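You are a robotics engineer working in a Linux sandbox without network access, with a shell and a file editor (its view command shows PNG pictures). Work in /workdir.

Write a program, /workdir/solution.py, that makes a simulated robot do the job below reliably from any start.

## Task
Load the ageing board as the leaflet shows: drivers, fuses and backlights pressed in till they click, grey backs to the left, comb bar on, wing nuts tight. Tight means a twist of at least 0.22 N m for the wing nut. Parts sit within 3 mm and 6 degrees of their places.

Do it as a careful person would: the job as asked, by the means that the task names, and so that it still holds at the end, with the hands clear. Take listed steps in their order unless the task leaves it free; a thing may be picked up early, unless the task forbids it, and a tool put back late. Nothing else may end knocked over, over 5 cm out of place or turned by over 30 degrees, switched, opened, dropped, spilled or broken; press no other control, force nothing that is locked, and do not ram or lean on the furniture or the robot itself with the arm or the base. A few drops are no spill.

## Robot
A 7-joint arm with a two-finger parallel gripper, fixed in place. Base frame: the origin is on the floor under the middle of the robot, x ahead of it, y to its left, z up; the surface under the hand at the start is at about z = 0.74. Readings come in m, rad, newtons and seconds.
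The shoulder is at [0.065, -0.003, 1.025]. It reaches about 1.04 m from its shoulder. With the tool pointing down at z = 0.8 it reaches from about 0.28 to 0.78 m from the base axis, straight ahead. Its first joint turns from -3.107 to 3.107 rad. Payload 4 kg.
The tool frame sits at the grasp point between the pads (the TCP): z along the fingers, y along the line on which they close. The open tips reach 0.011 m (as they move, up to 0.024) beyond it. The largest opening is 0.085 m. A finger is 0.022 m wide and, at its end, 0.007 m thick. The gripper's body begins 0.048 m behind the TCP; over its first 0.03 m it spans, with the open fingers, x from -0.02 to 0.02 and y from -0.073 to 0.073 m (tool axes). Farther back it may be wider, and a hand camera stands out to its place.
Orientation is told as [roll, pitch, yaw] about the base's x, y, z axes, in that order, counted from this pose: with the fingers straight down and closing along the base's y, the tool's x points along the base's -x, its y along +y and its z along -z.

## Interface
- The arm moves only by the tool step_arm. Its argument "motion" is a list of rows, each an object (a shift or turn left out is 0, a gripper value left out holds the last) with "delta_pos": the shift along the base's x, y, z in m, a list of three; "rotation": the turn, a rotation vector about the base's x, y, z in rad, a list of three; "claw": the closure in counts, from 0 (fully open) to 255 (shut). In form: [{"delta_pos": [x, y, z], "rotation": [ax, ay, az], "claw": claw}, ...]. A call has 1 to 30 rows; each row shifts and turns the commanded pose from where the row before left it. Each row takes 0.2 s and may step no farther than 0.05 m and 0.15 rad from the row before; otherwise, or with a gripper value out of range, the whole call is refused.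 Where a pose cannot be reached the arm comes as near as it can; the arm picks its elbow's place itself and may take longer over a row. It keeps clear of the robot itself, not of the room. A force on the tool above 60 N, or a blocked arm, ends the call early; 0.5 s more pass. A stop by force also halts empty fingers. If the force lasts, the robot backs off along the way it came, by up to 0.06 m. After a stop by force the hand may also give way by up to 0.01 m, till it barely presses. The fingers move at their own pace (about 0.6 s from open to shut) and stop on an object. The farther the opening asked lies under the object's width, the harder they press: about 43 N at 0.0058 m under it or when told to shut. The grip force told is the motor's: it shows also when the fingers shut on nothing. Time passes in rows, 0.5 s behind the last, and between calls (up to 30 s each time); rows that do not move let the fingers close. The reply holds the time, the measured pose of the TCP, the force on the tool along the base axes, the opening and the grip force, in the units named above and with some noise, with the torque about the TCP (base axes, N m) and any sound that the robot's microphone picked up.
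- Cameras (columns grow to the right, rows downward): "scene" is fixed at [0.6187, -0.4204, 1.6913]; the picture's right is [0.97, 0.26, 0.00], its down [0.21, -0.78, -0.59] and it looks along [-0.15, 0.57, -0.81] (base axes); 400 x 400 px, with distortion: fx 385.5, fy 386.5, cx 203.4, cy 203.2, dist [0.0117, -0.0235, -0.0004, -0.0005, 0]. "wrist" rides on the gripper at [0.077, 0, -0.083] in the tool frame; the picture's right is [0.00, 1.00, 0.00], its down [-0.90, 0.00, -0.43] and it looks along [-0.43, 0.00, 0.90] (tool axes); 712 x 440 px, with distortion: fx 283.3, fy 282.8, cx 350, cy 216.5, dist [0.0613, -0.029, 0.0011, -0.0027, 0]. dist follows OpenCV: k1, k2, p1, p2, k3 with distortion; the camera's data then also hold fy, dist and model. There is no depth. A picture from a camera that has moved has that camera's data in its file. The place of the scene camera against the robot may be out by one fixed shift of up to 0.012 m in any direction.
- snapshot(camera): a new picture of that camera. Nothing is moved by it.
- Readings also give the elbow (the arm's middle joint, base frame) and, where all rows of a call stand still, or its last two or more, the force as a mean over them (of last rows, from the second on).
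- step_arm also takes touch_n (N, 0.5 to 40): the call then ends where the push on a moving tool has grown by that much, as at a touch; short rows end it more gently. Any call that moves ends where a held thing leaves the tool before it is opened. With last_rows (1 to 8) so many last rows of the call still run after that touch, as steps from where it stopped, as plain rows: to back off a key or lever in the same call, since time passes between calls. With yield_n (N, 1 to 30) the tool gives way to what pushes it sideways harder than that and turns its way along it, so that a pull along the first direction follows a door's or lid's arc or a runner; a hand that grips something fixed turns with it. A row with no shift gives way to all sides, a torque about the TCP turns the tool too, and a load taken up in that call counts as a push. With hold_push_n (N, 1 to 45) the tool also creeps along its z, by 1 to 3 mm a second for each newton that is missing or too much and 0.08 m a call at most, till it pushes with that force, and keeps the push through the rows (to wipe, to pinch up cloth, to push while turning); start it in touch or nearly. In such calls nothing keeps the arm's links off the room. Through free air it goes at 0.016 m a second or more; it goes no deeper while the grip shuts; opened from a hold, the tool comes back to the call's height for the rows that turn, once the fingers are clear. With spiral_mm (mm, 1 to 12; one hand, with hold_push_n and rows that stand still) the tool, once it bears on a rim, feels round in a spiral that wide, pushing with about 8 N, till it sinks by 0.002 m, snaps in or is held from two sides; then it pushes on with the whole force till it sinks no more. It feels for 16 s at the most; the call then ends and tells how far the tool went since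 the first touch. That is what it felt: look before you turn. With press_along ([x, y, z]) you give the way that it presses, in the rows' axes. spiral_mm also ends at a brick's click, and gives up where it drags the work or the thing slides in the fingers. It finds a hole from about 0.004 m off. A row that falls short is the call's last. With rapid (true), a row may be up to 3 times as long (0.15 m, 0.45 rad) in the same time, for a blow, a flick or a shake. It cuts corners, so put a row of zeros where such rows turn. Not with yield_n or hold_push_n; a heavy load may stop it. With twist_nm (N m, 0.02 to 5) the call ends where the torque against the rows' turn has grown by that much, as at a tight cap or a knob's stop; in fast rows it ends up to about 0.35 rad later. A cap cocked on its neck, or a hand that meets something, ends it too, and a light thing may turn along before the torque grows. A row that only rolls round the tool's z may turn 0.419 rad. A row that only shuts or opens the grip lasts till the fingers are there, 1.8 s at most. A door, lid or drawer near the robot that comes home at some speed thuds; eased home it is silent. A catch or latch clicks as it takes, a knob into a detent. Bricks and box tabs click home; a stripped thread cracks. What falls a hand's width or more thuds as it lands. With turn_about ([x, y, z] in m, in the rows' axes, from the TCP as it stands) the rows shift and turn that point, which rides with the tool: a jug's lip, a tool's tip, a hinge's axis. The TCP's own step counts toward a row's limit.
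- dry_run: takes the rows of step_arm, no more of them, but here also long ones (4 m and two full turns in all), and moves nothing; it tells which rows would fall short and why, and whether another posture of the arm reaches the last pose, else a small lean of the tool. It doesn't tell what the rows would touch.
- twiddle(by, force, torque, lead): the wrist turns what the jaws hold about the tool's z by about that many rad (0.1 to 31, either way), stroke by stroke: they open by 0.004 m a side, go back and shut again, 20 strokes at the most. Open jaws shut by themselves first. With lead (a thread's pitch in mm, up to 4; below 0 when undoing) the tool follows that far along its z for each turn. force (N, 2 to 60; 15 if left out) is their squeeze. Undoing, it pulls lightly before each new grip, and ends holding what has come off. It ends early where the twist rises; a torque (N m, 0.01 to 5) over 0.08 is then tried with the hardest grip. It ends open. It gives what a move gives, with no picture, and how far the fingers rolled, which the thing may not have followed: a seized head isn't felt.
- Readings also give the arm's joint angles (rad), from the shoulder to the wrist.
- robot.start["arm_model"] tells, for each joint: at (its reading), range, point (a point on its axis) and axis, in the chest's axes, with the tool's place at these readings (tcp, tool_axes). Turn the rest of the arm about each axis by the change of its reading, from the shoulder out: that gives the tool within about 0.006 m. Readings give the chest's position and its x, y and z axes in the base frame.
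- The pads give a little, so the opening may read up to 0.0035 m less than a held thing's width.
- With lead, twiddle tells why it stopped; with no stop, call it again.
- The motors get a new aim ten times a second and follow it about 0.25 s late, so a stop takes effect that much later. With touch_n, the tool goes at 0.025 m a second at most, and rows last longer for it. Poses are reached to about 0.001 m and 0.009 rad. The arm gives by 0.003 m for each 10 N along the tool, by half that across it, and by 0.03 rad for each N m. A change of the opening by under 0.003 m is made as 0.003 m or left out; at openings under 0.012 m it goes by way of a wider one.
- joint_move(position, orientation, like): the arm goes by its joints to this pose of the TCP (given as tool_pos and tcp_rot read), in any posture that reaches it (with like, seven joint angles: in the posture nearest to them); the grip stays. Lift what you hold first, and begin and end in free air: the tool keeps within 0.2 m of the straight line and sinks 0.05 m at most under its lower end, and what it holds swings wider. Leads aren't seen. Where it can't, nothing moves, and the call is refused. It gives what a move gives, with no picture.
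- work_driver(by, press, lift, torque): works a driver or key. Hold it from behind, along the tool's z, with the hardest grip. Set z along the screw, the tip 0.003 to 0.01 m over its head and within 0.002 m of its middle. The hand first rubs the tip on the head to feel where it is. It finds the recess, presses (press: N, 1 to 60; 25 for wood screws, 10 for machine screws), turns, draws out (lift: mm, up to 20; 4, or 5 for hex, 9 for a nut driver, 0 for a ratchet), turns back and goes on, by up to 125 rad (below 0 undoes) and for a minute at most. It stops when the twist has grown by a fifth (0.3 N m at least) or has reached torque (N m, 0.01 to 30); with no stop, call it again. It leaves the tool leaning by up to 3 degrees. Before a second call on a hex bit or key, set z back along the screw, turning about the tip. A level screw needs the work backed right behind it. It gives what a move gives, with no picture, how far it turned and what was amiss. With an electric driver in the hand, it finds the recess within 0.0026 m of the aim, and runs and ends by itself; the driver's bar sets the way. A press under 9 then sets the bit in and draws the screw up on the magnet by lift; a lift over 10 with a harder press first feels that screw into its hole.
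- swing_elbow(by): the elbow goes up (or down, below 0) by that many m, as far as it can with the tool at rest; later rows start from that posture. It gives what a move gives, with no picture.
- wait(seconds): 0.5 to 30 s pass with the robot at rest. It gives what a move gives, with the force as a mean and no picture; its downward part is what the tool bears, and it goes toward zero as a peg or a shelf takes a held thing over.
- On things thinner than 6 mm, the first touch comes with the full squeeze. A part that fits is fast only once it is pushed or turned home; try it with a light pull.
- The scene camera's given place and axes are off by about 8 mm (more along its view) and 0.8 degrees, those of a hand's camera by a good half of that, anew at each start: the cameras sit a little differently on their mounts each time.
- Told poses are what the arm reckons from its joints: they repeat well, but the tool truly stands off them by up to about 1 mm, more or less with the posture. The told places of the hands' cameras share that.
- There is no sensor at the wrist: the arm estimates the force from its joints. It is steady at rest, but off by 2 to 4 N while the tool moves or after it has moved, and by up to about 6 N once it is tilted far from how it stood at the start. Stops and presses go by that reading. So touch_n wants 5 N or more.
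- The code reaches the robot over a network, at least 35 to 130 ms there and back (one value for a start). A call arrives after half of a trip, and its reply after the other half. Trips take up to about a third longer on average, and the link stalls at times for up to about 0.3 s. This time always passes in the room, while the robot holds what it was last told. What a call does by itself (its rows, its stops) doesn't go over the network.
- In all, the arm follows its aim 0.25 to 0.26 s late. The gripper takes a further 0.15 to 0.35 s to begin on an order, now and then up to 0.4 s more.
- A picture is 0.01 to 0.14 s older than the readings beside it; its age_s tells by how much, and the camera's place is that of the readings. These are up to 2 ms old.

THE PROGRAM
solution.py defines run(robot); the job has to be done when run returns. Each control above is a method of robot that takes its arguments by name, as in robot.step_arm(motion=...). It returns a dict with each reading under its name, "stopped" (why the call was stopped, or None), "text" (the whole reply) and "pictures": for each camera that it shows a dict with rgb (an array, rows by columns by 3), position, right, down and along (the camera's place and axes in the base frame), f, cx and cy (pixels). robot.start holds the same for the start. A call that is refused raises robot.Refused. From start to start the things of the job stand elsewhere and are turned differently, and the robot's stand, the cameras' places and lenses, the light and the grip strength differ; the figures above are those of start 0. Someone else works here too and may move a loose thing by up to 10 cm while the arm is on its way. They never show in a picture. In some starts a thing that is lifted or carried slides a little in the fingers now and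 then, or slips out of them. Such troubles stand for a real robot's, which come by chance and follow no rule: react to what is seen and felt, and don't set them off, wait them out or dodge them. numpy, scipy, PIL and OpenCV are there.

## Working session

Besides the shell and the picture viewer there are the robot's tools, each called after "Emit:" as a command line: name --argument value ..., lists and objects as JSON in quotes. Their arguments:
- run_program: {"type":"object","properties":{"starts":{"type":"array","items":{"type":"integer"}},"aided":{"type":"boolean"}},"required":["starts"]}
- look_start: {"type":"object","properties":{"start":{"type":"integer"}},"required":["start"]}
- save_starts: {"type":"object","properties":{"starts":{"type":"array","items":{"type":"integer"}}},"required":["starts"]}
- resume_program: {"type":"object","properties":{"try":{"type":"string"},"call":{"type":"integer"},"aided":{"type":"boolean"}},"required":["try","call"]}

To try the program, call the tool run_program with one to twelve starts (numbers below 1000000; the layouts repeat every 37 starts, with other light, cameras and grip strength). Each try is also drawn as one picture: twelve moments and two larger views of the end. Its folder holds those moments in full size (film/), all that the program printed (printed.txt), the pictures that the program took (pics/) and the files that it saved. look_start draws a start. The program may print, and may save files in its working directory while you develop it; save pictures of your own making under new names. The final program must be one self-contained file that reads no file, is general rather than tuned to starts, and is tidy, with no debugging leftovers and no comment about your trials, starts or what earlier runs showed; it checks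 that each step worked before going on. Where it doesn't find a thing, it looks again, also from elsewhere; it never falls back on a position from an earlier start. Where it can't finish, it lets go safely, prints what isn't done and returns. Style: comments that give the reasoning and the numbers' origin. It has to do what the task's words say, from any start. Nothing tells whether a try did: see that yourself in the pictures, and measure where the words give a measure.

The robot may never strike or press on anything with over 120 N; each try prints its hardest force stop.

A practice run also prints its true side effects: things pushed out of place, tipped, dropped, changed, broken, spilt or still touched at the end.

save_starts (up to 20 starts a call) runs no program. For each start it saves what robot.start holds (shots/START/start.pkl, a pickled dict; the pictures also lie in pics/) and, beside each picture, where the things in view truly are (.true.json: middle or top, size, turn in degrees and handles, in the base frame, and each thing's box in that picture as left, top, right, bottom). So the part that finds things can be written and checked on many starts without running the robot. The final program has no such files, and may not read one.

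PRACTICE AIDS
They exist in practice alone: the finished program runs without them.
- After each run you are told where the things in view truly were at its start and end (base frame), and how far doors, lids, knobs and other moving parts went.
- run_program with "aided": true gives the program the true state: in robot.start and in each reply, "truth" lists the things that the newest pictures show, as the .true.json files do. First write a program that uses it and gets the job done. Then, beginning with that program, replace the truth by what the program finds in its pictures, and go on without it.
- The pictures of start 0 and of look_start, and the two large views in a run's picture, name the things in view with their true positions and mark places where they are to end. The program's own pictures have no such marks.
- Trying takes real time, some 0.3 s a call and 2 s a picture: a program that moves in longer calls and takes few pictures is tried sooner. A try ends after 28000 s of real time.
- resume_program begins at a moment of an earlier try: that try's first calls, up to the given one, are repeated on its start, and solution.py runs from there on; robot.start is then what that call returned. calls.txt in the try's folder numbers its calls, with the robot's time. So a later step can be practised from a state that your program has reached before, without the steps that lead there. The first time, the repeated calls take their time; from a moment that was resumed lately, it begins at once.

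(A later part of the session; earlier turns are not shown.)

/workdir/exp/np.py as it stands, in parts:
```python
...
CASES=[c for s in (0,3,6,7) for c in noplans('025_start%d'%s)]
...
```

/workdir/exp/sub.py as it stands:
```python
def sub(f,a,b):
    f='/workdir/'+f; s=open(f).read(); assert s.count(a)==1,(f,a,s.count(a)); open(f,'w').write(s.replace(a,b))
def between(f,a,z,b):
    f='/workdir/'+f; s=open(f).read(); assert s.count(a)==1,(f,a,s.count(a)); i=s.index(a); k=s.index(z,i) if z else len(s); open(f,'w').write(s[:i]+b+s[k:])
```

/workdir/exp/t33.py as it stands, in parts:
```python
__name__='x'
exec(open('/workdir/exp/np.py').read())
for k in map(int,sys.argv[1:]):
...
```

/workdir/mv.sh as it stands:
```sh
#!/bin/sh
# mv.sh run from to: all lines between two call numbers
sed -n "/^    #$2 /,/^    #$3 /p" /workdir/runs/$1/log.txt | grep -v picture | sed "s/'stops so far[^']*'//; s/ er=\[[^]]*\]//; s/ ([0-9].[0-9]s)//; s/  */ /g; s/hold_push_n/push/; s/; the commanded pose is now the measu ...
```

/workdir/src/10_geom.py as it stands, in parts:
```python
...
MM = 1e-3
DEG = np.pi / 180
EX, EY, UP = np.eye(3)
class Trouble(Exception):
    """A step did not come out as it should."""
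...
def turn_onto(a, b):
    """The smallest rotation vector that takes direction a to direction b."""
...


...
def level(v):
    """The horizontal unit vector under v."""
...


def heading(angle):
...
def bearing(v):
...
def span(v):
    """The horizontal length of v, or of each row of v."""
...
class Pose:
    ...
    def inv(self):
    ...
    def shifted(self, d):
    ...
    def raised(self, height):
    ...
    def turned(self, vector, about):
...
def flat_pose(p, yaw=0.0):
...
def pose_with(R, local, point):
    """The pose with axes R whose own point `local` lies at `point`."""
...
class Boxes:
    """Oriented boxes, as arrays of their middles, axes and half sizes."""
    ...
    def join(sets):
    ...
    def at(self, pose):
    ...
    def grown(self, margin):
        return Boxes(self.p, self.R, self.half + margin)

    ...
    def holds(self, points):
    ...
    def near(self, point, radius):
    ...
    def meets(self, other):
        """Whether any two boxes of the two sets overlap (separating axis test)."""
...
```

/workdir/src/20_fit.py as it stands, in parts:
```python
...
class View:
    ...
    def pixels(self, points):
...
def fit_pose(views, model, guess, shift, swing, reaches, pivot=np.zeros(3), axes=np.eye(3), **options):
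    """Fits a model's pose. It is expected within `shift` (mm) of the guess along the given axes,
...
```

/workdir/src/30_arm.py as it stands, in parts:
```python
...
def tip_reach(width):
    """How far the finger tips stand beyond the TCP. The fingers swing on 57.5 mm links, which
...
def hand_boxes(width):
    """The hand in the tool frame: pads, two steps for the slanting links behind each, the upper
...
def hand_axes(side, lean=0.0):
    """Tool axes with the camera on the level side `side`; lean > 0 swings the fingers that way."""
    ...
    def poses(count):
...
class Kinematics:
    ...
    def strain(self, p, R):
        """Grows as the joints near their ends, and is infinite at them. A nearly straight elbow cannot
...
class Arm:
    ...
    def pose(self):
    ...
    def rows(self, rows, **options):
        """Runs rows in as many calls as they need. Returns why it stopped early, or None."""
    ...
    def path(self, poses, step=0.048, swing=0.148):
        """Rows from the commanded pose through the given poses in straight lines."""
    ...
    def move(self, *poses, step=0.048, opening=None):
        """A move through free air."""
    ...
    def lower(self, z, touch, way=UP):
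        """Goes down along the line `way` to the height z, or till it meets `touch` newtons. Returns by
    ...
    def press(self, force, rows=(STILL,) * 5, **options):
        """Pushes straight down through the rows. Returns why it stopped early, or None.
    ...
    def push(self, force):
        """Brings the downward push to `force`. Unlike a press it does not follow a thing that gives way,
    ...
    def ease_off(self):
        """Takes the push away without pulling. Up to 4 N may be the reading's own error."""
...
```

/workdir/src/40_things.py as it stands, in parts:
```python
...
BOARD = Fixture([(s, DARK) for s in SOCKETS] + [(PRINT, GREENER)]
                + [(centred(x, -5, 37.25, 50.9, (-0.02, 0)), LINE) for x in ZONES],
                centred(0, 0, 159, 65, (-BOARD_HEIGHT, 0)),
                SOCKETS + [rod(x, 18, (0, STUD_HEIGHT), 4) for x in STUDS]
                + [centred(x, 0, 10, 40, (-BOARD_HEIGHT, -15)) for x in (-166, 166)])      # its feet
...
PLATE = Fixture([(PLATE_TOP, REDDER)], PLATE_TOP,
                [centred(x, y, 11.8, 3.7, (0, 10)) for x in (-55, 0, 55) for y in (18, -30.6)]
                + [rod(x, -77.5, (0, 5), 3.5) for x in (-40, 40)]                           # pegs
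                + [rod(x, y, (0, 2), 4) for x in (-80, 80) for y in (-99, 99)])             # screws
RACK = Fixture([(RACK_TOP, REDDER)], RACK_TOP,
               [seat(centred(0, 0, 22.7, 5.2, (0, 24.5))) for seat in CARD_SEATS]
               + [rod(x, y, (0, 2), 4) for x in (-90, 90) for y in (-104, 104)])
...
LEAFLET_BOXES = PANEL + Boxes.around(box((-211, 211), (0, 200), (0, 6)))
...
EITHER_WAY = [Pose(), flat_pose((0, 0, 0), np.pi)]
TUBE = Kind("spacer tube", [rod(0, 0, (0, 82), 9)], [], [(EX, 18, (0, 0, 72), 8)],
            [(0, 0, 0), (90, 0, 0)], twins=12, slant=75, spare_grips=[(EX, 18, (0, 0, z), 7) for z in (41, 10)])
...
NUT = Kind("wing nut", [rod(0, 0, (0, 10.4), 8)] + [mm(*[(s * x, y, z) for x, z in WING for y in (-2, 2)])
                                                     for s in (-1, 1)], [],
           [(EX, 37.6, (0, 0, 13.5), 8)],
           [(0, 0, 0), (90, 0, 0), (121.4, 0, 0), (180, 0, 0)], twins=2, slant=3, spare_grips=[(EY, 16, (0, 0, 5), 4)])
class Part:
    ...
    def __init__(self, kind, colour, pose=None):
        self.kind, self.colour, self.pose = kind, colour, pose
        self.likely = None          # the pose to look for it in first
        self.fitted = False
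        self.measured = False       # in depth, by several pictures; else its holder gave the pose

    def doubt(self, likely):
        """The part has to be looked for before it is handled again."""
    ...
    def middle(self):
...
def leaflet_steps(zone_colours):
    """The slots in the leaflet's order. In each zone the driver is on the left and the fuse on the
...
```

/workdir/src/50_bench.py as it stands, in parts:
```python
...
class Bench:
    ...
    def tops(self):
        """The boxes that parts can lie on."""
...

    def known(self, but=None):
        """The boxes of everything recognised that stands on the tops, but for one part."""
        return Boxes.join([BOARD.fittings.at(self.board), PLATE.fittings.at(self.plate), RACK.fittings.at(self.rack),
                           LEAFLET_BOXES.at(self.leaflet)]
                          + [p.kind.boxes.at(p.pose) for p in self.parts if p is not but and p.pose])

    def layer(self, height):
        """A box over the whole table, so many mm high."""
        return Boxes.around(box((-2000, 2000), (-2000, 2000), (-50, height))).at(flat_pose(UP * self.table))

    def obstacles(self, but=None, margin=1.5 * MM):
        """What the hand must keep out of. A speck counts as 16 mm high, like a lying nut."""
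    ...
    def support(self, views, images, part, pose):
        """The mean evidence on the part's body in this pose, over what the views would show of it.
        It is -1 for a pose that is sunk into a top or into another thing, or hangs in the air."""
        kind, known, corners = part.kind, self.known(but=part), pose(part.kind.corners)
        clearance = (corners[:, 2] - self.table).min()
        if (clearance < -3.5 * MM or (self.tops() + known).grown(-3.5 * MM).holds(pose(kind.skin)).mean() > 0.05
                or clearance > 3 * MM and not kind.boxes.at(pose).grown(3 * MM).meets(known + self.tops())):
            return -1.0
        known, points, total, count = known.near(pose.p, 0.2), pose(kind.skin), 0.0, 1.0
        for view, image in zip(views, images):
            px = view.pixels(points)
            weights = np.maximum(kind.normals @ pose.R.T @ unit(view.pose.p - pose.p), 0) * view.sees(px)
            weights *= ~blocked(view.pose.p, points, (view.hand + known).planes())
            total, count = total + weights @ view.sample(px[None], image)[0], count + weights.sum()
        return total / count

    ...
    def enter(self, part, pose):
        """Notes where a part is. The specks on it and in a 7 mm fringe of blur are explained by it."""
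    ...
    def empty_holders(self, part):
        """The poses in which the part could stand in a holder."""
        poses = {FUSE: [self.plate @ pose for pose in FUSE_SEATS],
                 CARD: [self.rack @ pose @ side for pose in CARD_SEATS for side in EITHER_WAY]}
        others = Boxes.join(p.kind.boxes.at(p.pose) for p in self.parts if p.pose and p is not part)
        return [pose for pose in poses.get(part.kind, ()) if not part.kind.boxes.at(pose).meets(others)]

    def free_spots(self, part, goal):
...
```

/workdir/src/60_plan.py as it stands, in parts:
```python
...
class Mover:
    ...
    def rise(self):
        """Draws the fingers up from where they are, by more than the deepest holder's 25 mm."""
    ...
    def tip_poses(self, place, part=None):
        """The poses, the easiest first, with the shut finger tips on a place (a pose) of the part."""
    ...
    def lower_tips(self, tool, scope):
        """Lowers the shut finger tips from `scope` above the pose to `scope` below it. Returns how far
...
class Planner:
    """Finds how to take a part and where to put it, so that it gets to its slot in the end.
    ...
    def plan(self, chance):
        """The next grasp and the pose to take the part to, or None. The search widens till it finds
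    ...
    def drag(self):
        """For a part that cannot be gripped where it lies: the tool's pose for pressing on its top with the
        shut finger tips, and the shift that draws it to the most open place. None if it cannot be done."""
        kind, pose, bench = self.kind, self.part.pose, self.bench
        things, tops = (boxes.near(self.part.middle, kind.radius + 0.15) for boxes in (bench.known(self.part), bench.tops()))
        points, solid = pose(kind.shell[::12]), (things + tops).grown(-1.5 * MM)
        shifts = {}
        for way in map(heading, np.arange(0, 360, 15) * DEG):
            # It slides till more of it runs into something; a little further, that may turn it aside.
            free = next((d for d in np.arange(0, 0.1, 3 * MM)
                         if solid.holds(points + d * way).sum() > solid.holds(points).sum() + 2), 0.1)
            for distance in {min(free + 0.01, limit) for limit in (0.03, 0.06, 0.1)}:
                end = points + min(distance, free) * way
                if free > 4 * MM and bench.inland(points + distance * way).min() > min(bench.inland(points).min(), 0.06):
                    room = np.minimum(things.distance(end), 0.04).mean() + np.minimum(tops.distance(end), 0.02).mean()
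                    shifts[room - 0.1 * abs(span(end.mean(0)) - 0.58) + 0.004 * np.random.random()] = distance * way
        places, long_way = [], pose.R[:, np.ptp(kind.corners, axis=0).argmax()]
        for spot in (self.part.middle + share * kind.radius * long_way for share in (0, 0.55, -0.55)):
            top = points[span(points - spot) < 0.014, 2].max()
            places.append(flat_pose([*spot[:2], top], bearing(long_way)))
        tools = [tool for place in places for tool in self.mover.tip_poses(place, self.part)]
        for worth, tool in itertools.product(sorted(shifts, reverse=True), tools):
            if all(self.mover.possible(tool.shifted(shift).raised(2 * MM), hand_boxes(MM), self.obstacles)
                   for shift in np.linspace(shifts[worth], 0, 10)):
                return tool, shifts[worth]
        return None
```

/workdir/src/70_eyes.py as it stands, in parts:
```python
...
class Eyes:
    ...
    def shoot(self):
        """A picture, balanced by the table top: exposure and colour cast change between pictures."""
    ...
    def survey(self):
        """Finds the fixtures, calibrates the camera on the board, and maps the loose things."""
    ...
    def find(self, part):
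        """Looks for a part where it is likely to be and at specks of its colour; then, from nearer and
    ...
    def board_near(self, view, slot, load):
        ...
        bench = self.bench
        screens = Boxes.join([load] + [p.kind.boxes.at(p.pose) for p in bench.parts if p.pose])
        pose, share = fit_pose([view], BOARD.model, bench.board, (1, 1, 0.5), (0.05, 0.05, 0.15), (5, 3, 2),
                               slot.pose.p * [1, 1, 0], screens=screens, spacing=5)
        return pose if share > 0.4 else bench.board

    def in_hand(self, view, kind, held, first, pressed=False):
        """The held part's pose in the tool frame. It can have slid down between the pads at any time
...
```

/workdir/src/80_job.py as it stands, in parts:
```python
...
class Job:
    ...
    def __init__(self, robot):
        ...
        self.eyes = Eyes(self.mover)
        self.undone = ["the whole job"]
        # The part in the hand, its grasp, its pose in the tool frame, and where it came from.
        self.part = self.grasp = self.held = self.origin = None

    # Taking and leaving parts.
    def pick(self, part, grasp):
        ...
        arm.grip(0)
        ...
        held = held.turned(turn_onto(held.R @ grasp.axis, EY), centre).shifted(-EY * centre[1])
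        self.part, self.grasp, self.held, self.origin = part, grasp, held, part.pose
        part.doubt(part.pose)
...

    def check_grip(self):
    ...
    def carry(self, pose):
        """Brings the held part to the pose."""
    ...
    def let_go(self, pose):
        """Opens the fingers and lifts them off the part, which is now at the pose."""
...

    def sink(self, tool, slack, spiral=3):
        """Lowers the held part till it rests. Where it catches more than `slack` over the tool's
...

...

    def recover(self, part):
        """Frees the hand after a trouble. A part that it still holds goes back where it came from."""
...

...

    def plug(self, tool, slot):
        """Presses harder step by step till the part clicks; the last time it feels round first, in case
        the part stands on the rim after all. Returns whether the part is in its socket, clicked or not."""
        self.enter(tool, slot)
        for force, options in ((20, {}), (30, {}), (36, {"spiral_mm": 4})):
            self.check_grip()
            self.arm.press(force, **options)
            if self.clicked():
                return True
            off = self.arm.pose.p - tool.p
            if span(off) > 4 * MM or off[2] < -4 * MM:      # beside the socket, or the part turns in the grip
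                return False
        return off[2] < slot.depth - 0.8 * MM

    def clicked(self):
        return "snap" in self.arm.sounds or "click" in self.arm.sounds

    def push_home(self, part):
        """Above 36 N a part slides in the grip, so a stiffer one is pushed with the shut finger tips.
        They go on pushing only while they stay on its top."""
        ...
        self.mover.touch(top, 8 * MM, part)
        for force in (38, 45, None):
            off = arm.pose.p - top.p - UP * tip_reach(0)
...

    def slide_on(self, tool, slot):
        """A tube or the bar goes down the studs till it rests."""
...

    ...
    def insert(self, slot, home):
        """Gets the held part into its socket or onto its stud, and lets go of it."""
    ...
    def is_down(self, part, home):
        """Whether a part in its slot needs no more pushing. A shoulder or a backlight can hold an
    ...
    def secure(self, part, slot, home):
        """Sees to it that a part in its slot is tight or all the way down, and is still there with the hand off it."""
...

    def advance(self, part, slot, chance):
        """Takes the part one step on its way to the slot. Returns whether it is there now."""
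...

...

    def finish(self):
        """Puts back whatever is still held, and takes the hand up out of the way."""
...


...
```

```bash
cd /workdir && cat > /tmp/e3.py <<'EOF'
exec(open('/workdir/exp/sub.py').read())
f='src/10_geom.py'
sub(f,'return Boxes(self.p, self.R, self.half + margin)','return Boxes(self.p, self.R, np.maximum(self.half + margin, 0))')
f='src/50_bench.py'
between(f,'        It is -1 for a pose that is sunk','        for view, image in zip(views, images):\n            px = view.pixels(points)\n            weights','''        It is -1 for a pose that is sunk into a top or into another part, or hangs in the air."""
        kind, known, corners = part.kind, self.known(but=part).near(pose.p, 0.2), pose(part.kind.corners)
        clearance, boxes = (corners[:, 2] - self.table).min(), kind.boxes.at(pose)
        if (clearance < -3.5 * MM or self.tops().grown(-3.5 * MM).holds(corners).any()
                or boxes.grown(-4 * MM).meets(self.placed(but=part).grown(-4 * MM))
                or clearance > 3 * MM and not boxes.grown(3 * MM).meets(known + self.tops())):
            return -1.0
        points, total, count = pose(kind.skin), 0.0, 1.0
''')
between(f,'    def known(self, but=None):','    def layer(','''    def placed(self, but=None):
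        """The boxes of the parts whose places are known, but for one."""
        return Boxes.join(p.kind.boxes.at(p.pose) for p in self.parts if p.pose and p is not but)

    def known(self, but=None):
        """The boxes of everything recognised that stands on the tops, but for one part."""
        return Boxes.join([BOARD.fittings.at(self.board), PLATE.fittings.at(self.plate), RACK.fittings.at(self.rack),
                           LEAFLET_BOXES.at(self.leaflet), self.placed(but)])

''')
sub(f,'''        others = Boxes.join(p.kind.boxes.at(p.pose) for p in self.parts if p.pose and p is not part)
        return [pose for pose in poses.get(part.kind, ()) if not part.kind.boxes.at(pose).meets(others)]
''','''        others = self.placed(but=part).grown(2 * MM)
        return [pose for pose in poses.get(part.kind, ())
                if not any(part.kind.boxes.at(pose.raised(height)).meets(others) for height in (0, 0.012, 0.024))]
''')
f='src/70_eyes.py'
between(f,'        screens = Boxes.join([load]','        return pose if share > 0.4','''        pose, share = fit_pose([view], BOARD.model, bench.board, (1, 1, 0.5), (0.05, 0.05, 0.15), (5, 3, 2),
                               slot.pose.p * [1, 1, 0], screens=load + bench.placed(), spacing=5)
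''')
f='src/40_things.py'
sub(f,'''        self.fitted = False
''','''        self.fitted = False
        self.given_up = 0           # how often
''')
f='src/80_job.py'
between(f,'    def sink(self, tool','    def recover(','''    def sink(self, tool, slack):
        """Lowers the held part till it rests. Where it catches more than `slack` over the tool's pose,
        on a holder's rim, a stud's top or the shoulder under its thread, it feels round for the hole."""
        above = np.inf
        while True:
            before, above = above, self.arm.lower(tool.p[2] - 7 * MM, 7) - 7 * MM
            self.check_grip()
            if above < slack or above > before - 2 * MM:
                return above < slack
            self.arm.press(10, spiral_mm=3)

    def check_hold(self, pressed=False):
        """Takes a picture, and reads from it how the part now sits in the hand."""
        view, before = self.eyes.shoot(), self.held
        self.held = self.eyes.in_hand(view, self.part.kind, before, self.first_tool, pressed)
        if self.held.y @ before.y < 0:
            self.origin = self.origin @ EITHER_WAY[1]
            raise Trouble(f"the {self.part.kind.name} faces the other way")
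        return view

    def set_down(self, pose):
        """Puts the held part down at the pose, by feel. A holder's mouth can be 25 mm above that.
        A part that has sunk into a holder is placed by it; any other has to be looked at again."""
        part = self.part
        self.carry(pose.raised(0.04))
        self.check_hold()
        tool = pose @ self.held.inv()
        self.arm.move(tool.raised(0.032))
        sunk = self.sink(tool, 4 * MM)
        self.let_go(pose)
        part.measured = False
        if not (sunk and any(np.allclose(pose.p, holder.p) for holder in self.bench.empty_holders(part))):
            part.doubt(pose)

    def drag(self, part, tool, shift):
        """Draws a part along under the shut finger tips, whose rubber holds better than the tops do."""
        self.mover.lower_tips(tool, 10 * MM)
        part.doubt(part.pose.shifted(shift))
        self.arm.push(7)
        if self.arm.rows(self.arm.path([self.arm.aim.shifted(shift)], 5 * MM), touch_n=18):
            self.arm.aim = self.arm.pose
        self.mover.rise()

''')
sub(f,'''        # The part in the hand, its grasp, its pose in the tool frame, and where it came from.
        self.part = self.grasp = self.held = self.origin = None
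''','''        # The part in the hand, its grasp and its pose in the tool frame; where it and the tool were at first.
        self.part = self.grasp = self.held = self.origin = self.first_tool = None
''')
sub(f,'self.part, self.grasp, self.held, self.origin = part, grasp, held, part.pose','self.part, self.grasp, self.held, self.origin, self.first_tool = part, grasp, held, part.pose, arm.pose')
between(f,'    def plug(self, tool','    def clicked(','''    def plug(self, tool, slot):
        """Pushes harder step by step till the part clicks. Before the last steps it feels round, in case
        the part stands on the rim after all. Returns whether the part is in its socket, clicked or not."""
        self.enter(tool, slot)
        for force in (20, 28, 35, None, 25, 35):
            self.check_grip()
            if force:
                self.arm.push(force)
            else:
                self.arm.ease_off()
                self.arm.press(12, spiral_mm=3)
            if self.clicked():
                return True
            off = self.arm.pose.p - tool.p
            if span(off) > 4 * MM or off[2] < -4 * MM:      # beside the socket, or the part turns in the grip
                return False
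        return off[2] < slot.depth - 0.8 * MM

''')
between(f,'        for force in (38, 45, None):','    def slide_on','''        for force in (20, 30, 38, 45, 51):      # a fit takes up to 45 N, and the reading may be 6 N too high
            arm.push(force)
            off = arm.pose.p - top.p - UP * tip_reach(0)
            if self.clicked() or span(off) > 4 * MM or off[2] < -1.5 * MM:
                break
        arm.ease_off()
        self.mover.rise()

''')
between(f,'    def advance(self, part','    def finish(','''    def advance(self, part, slot, troubles):
        """Takes the part one step on its way to the slot. Returns whether it is there now."""
        home = self.bench.board @ slot.pose
        off = part.middle - home(part.kind.middle)
        inside = span(off) < 3 * MM and part.pose.tilt < 6 * DEG and off[2] < (slot.depth if part.kind is NUT else 3 * MM)
        if not (inside and self.is_down(part, home)):
            planner = Planner(self.mover, part, home)
            step = planner.plan(0.5 * troubles)
            # A part that lies too awkwardly, or has given much trouble, is shifted first.
            if (step is None or troubles % 4 == 3 and not self.dragged) and (drag := planner.drag()):
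                self.dragged = True
                self.drag(part, *drag)
                return False
            if step is None:
                raise Trouble(f"the {slot.name} cannot be gripped where it lies")
            grasp, goal = step
            self.arm.sounds = ""
            self.pick(part, grasp)
            if not np.allclose(goal.p, home.p):
                self.set_down(goal)
                return False
            self.insert(slot, goal)
        self.secure(part, slot, home)
        return True

    def load(self, slot):
        """Brings a part of the right kind and colour to the slot, starting afresh after each trouble.
        Returns whether that worked."""
        spare = [p for p in self.bench.parts if (p.kind, p.colour, p.fitted) == (slot.kind, slot.colour, False)]
        if not spare:
            raise Trouble(f"there is no part for the {slot.name}")
        part, troubles, upset = min(spare, key=lambda p: (p.given_up, p.pose is None)), 0, False
        self.arm.sounds = ""
        for _ in range(30):
            try:
                if upset:
                    self.recover(part)
                upset = False
                if troubles > 7 or part.pose is None and not self.eyes.find(part):
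                    break
                if self.advance(part, slot, troubles):
                    part.fitted = True
                    self.undone.remove(slot.name)
                    return True
            except Trouble as trouble:
                print(f"At the {slot.name}: {trouble}.")
                troubles, upset, self.dragged = troubles + 1, True, False
        if upset:
            self.recover(part)
        part.given_up += 1
        return False

    def work(self):
        self.eyes.survey()
        slots = leaflet_steps(self.bench.zone_colours)
        self.undone = [slot.name for slot in slots]
        for part in self.bench.parts:
            if part.pose is None:
                self.eyes.find(part)
        for kind, waiting in itertools.groupby(slots, key=lambda slot: slot.kind):
            # A part that has fallen in among its like may come free only when they are gone.
            for _ in range(2):
                waiting = [slot for slot in waiting if not self.load(slot)]
            if waiting:
                raise Trouble(f"the {waiting[0].name} could not be fitted")

''')
sub(f,'''        self.undone = ["the whole job"]
''','''        self.undone, self.dragged = ["the whole job"], False
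''')
f='src/60_plan.py'
sub(f,'''        kind, pose, bench = self.kind, self.part.pose, self.bench
        things, tops''','''        kind, pose, bench = self.kind, self.part.pose, self.bench
        if self.part.seated or kind is TUBE and pose.tilt < 15 * DEG:
            return None
        things, tops''')
EOF
python /tmp/e3.py; cat >> exp/np.py <<'EOF'
_scene=scene
def scene(*c):
    j,p,slot=_scene(*c)
    if p.kind is TUBE: p.pose=p.pose.turned(turn_onto(p.pose.x,level(np.cross(UP,p.pose.z))),p.pose.p)
    return j,p,slot
EOF
python exp/t32.py 0 1 2 7 11
```

```text
0 left spacer tube 7 w=18/28 d=8.6 yaw -7 lean 5 roll 0 -> stage yaw 63 lean 3 tilt 90 2s drag (array([-50.,  87.,   0.]), 25) 2s
1 orange backlight 2 3 w=38/48 d=2.4 yaw 9 lean -5 roll 0 -> stage yaw 32 lean -3 tilt 90 3s drag (array([-26.,  15.,   0.]), 0) 1s
2 right spacer tube 5 w=18/28 d=9.1 yaw -125 lean -10 roll 0 -> stage yaw -93 lean -10 tilt 90 2s drag (array([-71.,  71.,   0.]), 0) 2s
7 right wing nut 7 None 1s drag (array([16., 58.,  0.]), 0) 1s
11 green backlight 1 5 None 2s drag None 1s
```

```bash
cd /workdir && cat > /tmp/e4.py <<'EOF'
exec(open('/workdir/exp/sub.py').read())
f='src/80_job.py'
sub(f,'''        self.undone, self.dragged = ["the whole job"], False
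''','''        self.undone = ["the whole job"]
''')
sub(f,'def advance(self, part, slot, troubles):','def advance(self, part, slot, chance, stir):')
between(f,'            step = planner.plan(0.5 * troubles)','                self.drag(part, *drag)','''            step = planner.plan(chance)
            if (stir or step is None) and (drag := planner.drag()):
''')
between(f,'            try:\n                if upset:','                    part.fitted = True','''            try:
                stir = upset and troubles % 3 == 0      # a part that gives much trouble is shifted first
                if upset:
                    self.recover(part)
                upset = False
                if troubles > 7 or part.pose is None and not self.eyes.find(part):
                    break
                if self.advance(part, slot, 0.5 * troubles, stir):
''')
sub(f,'troubles, upset, self.dragged = troubles + 1, True, False','troubles, upset = troubles + 1, True')
EOF
python /tmp/e4.py; cat > exp/t34.py <<'EOF'
__name__='x'
exec(open('/workdir/exp/np.py').read())
j,p,slot=scene(*CASES[int(sys.argv[1])]); b=bench=j.bench; kind=p.kind; pose=p.pose
things, tops = (boxes.near(p.middle, kind.radius + 0.15) for boxes in (bench.known(p), bench.tops()))
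points, solid = pose(kind.shell[::12]), (things + tops).grown(-1.5 * MM)
print(solid.holds(points).sum(),[round(1e3*next((d for d in np.arange(0, 0.1, 3 * MM) if solid.holds(points + d * way).sum() > solid.holds(points).sum() + 2), 0.1)) for way in map(heading, np.arange(0, 360, 15) * DEG)])
long_way=pose.z
for spot in (p.middle + share * kind.radius * long_way for share in (0, 0.55, -0.55)):
    top = points[span(points - spot) < 0.014, 2].max(); print(top,len(list(j.mover.tip_poses(flat_pose([*spot[:2], top], bearing(long_way)),p))))
EOF
python exp/t34.py 11
```

```text
42 [3, 3, 36, 36, 39, 3, 3, 3, 3, 3, 3, 3, 3, 3, 3, 3, 100, 3, 3, 3, 39, 24, 100, 3]
0.7772133313757911 0
0.7776756991522266 0
0.7773950517466441 0
```

```bash
cd /workdir && cat >> exp/t34.py <<'EOF'
print([(q.kind.name,q.colour,q.fitted,(q.middle-p.middle).round(3)) for q in b.parts if q.pose and np.linalg.norm(q.middle-p.middle)<0.07])
O=b.obstacles(but=p)
for yaw in (0,90,180,270):
    tool=pose_with(hand_axes(heading(bearing(long_way)+yaw*DEG)),UP*tip_reach(0),np.array([*p.middle[:2],0.779]))
    print(yaw,[(k,[(O.p[i]-p.middle).round(3).tolist() for i in range(len(O.p)) if hand_boxes(MM)[[k]].at(tool).meets(O[[i]])]) for k in range(12) if hand_boxes(MM)[[k]].at(tool).meets(O)],j.arm.kinematics.strain(tool.p,tool.R))
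EOF
python exp/t34.py 11 | tail -5 | cut -c1-420; ./mv.sh 025_start7 1188 1200 170 | grep match
```

```text
[('fuse', 'purple', True, array([-0.014, -0.007,  0.005])), ('backlight', 'green', False, array([0., 0., 0.])), ('backlight', 'white', True, array([0.012, 0.046, 0.037])), ('backlight', 'white', True, array([0.031, 0.028, 0.037])), ('driver', 'green', True, array([ 0.016, -0.036,  0.009])), ('driver', 'white', True, array([-0.039,  0.019,  0.009]))]
0 [(2, [[0.031, 0.028, 0.041]]), (3, [[0.031, 0.028, 0.041]])] 0.07916066434185559
90 [(0, [[-0.014, -0.007, 0.009]]), (4, [[-0.014, -0.007, 0.009]])] 0.004884009139803232
180 [(6, [[0.031, 0.028, 0.041]]), (7, [[0.031, 0.028, 0.041]])] 0.17734746396498483
270 [(0, [[-0.014, -0.007, 0.009]]), (4, [[-0.014, -0.007, 0.009]])] 1.25828615649495
 match #1190 green backlight g=12 n=7 score 0.25 [604.3 194.2 759.8] [-129.5 -1.1 1.1] TRUTH white plu d=[-69.2 59.7 3.7] tilt 1/2 yaw -45.0
 match #1190 green backlight g=132 n=0 score 0.55 [473.9 256.6 768.7] [44.9 27.3 89.9] TRUTH white plu d=[31.1 28.5 37.3] tilt 1/90 yaw -45.0
```

```bash
cd /workdir && ls && wc -l src/*.py && cat mk.sh && cat exp/dbg.py && cat sm.py
```

```text
__pycache__
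dump.py
ev.sh
exp
lg.sh
mk.sh
mv.sh
old
pics
runs
shots
sm.py
solution.py
src
start0
tr.sh
up.py
v
   185 src/10_geom.py
   184 src/20_fit.py
   253 src/30_arm.py
   175 src/40_things.py
   369 src/50_bench.py
   324 src/60_plan.py
   248 src/70_eyes.py
   359 src/80_job.py
  2097 total
#!/bin/sh
# mk.sh [extra files]: development build with logging
cd /workdir && cat src/*.py exp/dbg.py "$@" > solution.py && python -m pyflakes solution.py 2>/dev/null | head; python -m py_compile solution.py


# ---- development logging (not part of the final program)
import pickle, time, traceback
np.set_printoptions(suppress=True, precision=2, linewidth=200)
_F=open('log.txt','w'); LOG=[]; _N=[0]; _T0=time.process_time(); JOB=[None]
def note(*a):
    print(*a,file=_F); _F.flush()
def pp(P): return 'None' if P is None else '%s %s'%(np.round(P.p*1e3,1),np.round(Rotation.from_matrix(P.R).as_euler('ZYX',degrees=True),1))
import warnings; warnings.filterwarnings('ignore',message='Gimbal')
def _st(o):
    if isinstance(o,Pose): return ('Pose',o.p,o.R)
    return o
_call=Arm.call
def _dbg(self,name,**a):
    s=_call(self,name,**a); r=self.reply; _N[0]+=1
    if name=='swing_elbow': note('    #%d swing q=%s'%(_N[0],self.joints)); return s
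    known=('mean force','time_s','tool_pos','tcp_rot','contact_force','wrist_torque','width','grasp_force','joint angles','elbow','chest','joints allow')
    extra=[l[:200] for l in r['text'].split('\n') if not l.startswith(known+('stops so far',))]
    extra=[('touch' if 'changed by as much as was asked' in l else l) for l in extra]
    e=(self.pose.p-self.aim.p)*1e3; er=turn_between(self.aim.R,self.pose.R)/DEG
    note('    #%d %s%s t=%.0f p=%s e=%s er=%s F=%s Tz=%s w=%.1f'%(_N[0],len(a['motion']) if 'motion' in a else name,{k:v for k,v in a.items() if k not in('motion','position','orientation','like','press_along')} or '',r['time_s'],np.round(np.array(r['tool_pos'])*1e3,1),e.round(1),er.round(1),self.force,r['wrist_torque'][2],r['width']*1e3),extra or '')
    return s
Arm.call=_dbg
class _Rob:
    def __init__(s,r): s._r=r
    def __getattr__(s,k): return getattr(s._r,k)
    def snapshot(s,**k):
        r=s._r.snapshot(**k); _N[0]+=1; s.truth=r.get('truth'); return r
_shoot=Eyes.shoot
def _sh(self):
    v=_shoot(self); v.n=_N[0]; v.truth=self.arm.robot.truth
    b=self.bench; j=JOB[0]
    LOG.append(dict(n=v.n,gain=self.gain,mount=_st(self.mount),tool=_st(self.arm.pose),width=self.arm.width,truth=v.truth,q=self.arm.reply['joint angles'],
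        fix=[_st(x) for x in (b.board,b.plate,b.rack,b.leaflet)],table=b.table,rim=b.rim,zones=b.zone_colours,specks=(b.specks.astype('f4'),b.speck_colours.astype('i1')),
        parts=[(p.kind.name,p.colour,_st(p.pose),p.fitted) for p in b.parts],held=(j.part.kind.name,_st(j.held)) if j.part else None))
    note('    #%d picture'%v.n)
    return v
Eyes.shoot=_sh
WORD={'driver':'driver','fuse':'fuse','backlight':'backlight','spacer tube':'tube','comb bar':'comb','wing nut':'nut'}
def vs(view,kind,pose):
    ts=[t for t in (view.truth or []) if WORD[kind.name] in t['name']]
    if not ts or pose is None: return ''
    t=min(ts,key=lambda t:np.linalg.norm(np.array(t['centre'])-pose(kind.middle)))
    return 'TRUTH %s d=%s tilt %s/%.0f yaw %s'%(t['name'][:9],((np.array(t['centre'])-pose(kind.middle))*1e3).round(1),t['tilt'],pose.tilt/DEG,t['yaw'])
def _wrap(cls,name,after=None,before=None):
    f=getattr(cls,name)
    def g(*a,**k):
        if before: note(before(*a,**k))
        t=time.process_time()
        try: r=f(*a,**k)
        except Trouble as e:
            note('  !! %s.%s: %r'%(cls.__name__,name,e)); raise
        if after: note(after(r,*a,**k),'(%.1fs)'%(time.process_time()-t))
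        return r
    setattr(cls,name,g)
_wrap(Bench,'calibrate',lambda r,s,v,h:'CAL mount %s board %s'%(pp(r),pp(s.board)))
_wrap(Eyes,'survey',lambda r,s:'SURVEY %s specks %d cards %s'%([pp(s.bench.board.inv()@x) for x in (s.bench.plate,s.bench.rack,s.bench.leaflet)],len(s.bench.specks),[p.colour[0]+('' if p.pose.y@s.bench.board.x<0 else '!') for p in s.bench.parts if p.kind is CARD]))
_wrap(Eyes,'match',lambda r,s,v,im,p,g,h=():'  match #%d %s %s g=%d n=%d score %.2f %s %s'%(v[0].n,p.colour,p.kind.name,len(g),len(h),r[0],pp(r[1]),vs(v[-1],p.kind,r[1])))
_wrap(Eyes,'examine',before=lambda s,p,pt,*a,**k:'  examine for %s %s at %s'%(p.colour,p.kind.name,(pt*1e3).round()))
_wrap(Eyes,'refit',lambda r,s,v,p,*a,**k:'  refit #%d %s share %.2f moved %s rot %s %s'%(v.n,p.kind.name,r[1],((r[0](p.kind.middle)-p.middle)*1e3).round(1),(turn_between(p.pose.R,r[0].R)/DEG).round(1),vs(v,p.kind,r[0])))
_wrap(Eyes,'board_near',lambda r,s,v,slot,l:'  board_near #%d d=%s'%(v.n,(((r@slot.pose).p-(s.bench.board@slot.pose).p)*1e3).round(1)))
_wrap(Eyes,'in_hand',lambda r,s,v,k,h,f,pr=False:'  in_hand #%d foot d(tool)=%s rot %s share %s %s'%(v.n,((r.p-h.p)*1e3).round(1),(turn_between(h.R,r.R)/DEG).round(1),'%.2f/%.2f'%(_SH[0],max(_SH)) if _SH else '',vs(v,k,s.arm.pose@r)),before=lambda *a:_SH.clear() or '    #in')
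_SH=[]; _fp=fit_pose
def fit_pose(*a,**k):
    r=_fp(*a,**k); _SH.append(r[1]); return r
def _plan(r,s,ch):
    if r is None: return '  plan NONE %s'%pp(s.part.pose)
    g,end=r; ish=np.allclose(end.p,s.home.p); a=s.part.pose@g.hand; b=end@g.hand
    return '  plan %s w=%.0f/%.0f d=%.1f yaw %.0f lean %.0f roll %.0f -> %s yaw %.0f lean %.0f at %s tilt %.0f'%(s.kind.name,g.width*1e3,g.opening*1e3,g.depth*1e3,wrap(stance(a)[0]-bearing(a.p))/DEG,stance(a)[1]/DEG,np.arcsin(a.y[2])/DEG,'HOME' if ish else 'stage',wrap(stance(b)[0]-bearing(b.p))/DEG,stance(b)[1]/DEG,(end.p*1e3).round(),end.tilt/DEG)
_wrap(Planner,'plan',_plan)
_wrap(Job,'load',before=lambda s,slot:'== %s'%slot.name)
_wrap(Job,'pick'); _wrap(Job,'insert'); _wrap(Job,'secure'); _wrap(Mover,'go')
_wrap(Job,'line_up',lambda r,s,*a:'  line_up tool home %s'%(r.p*1e3).round(1))
for _m in ('plug','slide_on','start_thread'): _wrap(Job,_m,lambda r,s,tool,slot:'  seat %s %s d=%s'%(slot.name,r,((s.arm.pose.p-tool.p)*1e3).round(1)))
_init=Job.__init__
def _ji(self,robot):
    _init(self,_Rob(robot)); JOB[0]=self
Job.__init__=_ji
_run=run
def run(robot):
    try: _run(robot)
    except Exception:
        note(traceback.format_exc()); print(traceback.format_exc()[-600:])
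    note('END cpu %.0f'%(time.process_time()-_T0))
    pickle.dump(LOG,open('log.pkl','wb'))
_wrap(Eyes,'feel_board',lambda r,s:'FEEL %s %.1f'%(r,s.bench.board.p[2]*1e3))
_wrap(Job,'recover',lambda r,s,p:'  recovered likely %s'%pp(p.likely))
_wrap(Job,'set_down')
_wrap(Job,'tighten',lambda r,s:'  tighten %s'%r)
_wrap(Job,'push_home',lambda r,s,p:'  push_home %s'%s.clicked())
_load=Job.load
def _ld(self,slot):
    try: _load(self,slot)
    except Trouble as e:
        note('FAILED %s: %s'%(slot.name,e)); print('FAILED %s: %s'%(slot.name,e))
        _FAILS.append(1)
        if len(_FAILS)>3 or slot.kind in (TUBE,BAR): raise
        try: self.finish()
        except Trouble: pass
        for p in self.bench.parts:
            if (p.kind,p.colour,p.fitted)==(slot.kind,slot.colour,False) and p.likely is not None: p.fitted=True; break
_FAILS=[]
Job.load=_ld
_wrap(Mover,'touch',lambda r,s,*a:'  touch %.1f'%(r*1e3))
_wrap(Mover,'unwind',before=lambda s:'  UNWIND %s'%s.arm.joints)
_wrap(Job,'sink',lambda r,s,tool,*a:'  sink %s d=%s'%(r,((s.arm.pose.p-tool.p)*1e3).round(1)))
import sys,re,glob
# sm.py run...: one line for each slot that had a trouble
for pat in sys.argv[1:]:
  for d in sorted(glob.glob('/workdir/runs/%s*'%pat)):
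    t=open(d+'/log.txt').read(); last=re.findall(r' t=(\d+)',t)
    print('##',d.split('/')[-1],'t',last[-1],'unwinds',t.count('UNWIND'),'forcestops',t.count('passed its limit'),'Traceback'*('Traceback' in t))
    for sec in t.split('\n== ')[1:]:
        L=sec.split('\n'); ev=[]; n=None; n0=None; best=None
        for l in L[1:]:
            m=re.match(r'    #(\d+)',l)
            if m: n=m[1]; n0=n0 or n; continue
            if l.startswith('  DROP'): ev.append('DROP'+l.split()[1][0])
            elif l.startswith('  !!'):
                x=re.sub(r".*Trouble\(.",'',l); x=re.sub(r'a move was stopped: (stopped in row \d+: )?|; the comm.*|.\)$','',x)
                x='slip' if 'left the tool' in x and 'harness' not in x else None if 'harness' in x else '!'+re.sub(r'the (\w+ )?(driver|fuse( of the \w+ zone)?|backlight( \d)?|wing nut|spacer tube|comb bar) ?','',x)[:26]
                if x and (not ev or ev[-1].split('#')[0]!=x): ev.append(x+'#'+str(n))
            elif l.startswith('  examine'): ev.append('x')
            elif l.startswith('  match'):
                m=re.search(r'score (\S+) \[(.*?)\] \[(.*?)\]',l); s=float(m[1])
                if s>0.3 and ev and (ev[-1]=='x' or ev[-1][0]=='x' and s>float(ev[-1][1:4])): ev[-1]='x%3.0f'%(s*100) if 0 else 'x%.2f'%s
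            elif l.startswith('  plan'):
                m=re.search(r'w=(\d+)/\d+ d=(\S+) yaw \S+ lean (\S+) roll (\S+) -> (\w+) yaw \S+ lean (\S+)',l)
                ev.append('(w%s d%s %s%s>%s%s)'%(m[1],m[2],m[3],'' if abs(int(m[4]))<5 else 'r'+m[4],m[6],m[5][0]) if m else 'NOPLAN')
            elif l.startswith('  seat') and ' False ' in l: ev.append('miss')
            elif l.startswith('  push_home'): ev.append('push'+l.split()[1][0])
            elif l.startswith('FAILED'): ev.append('FAILED')
        if any(e[0] in '!DmpFNs' for e in ev):
            out=[]
            for e in ev:
                if len(out)<26: out.append(e)
            print('  %s #%s:'%(L[0].replace('backlight','card').replace('of the ',''),n0),' '.join(out) ,'...'+ev[-1] if len(ev)>26 else '')
```

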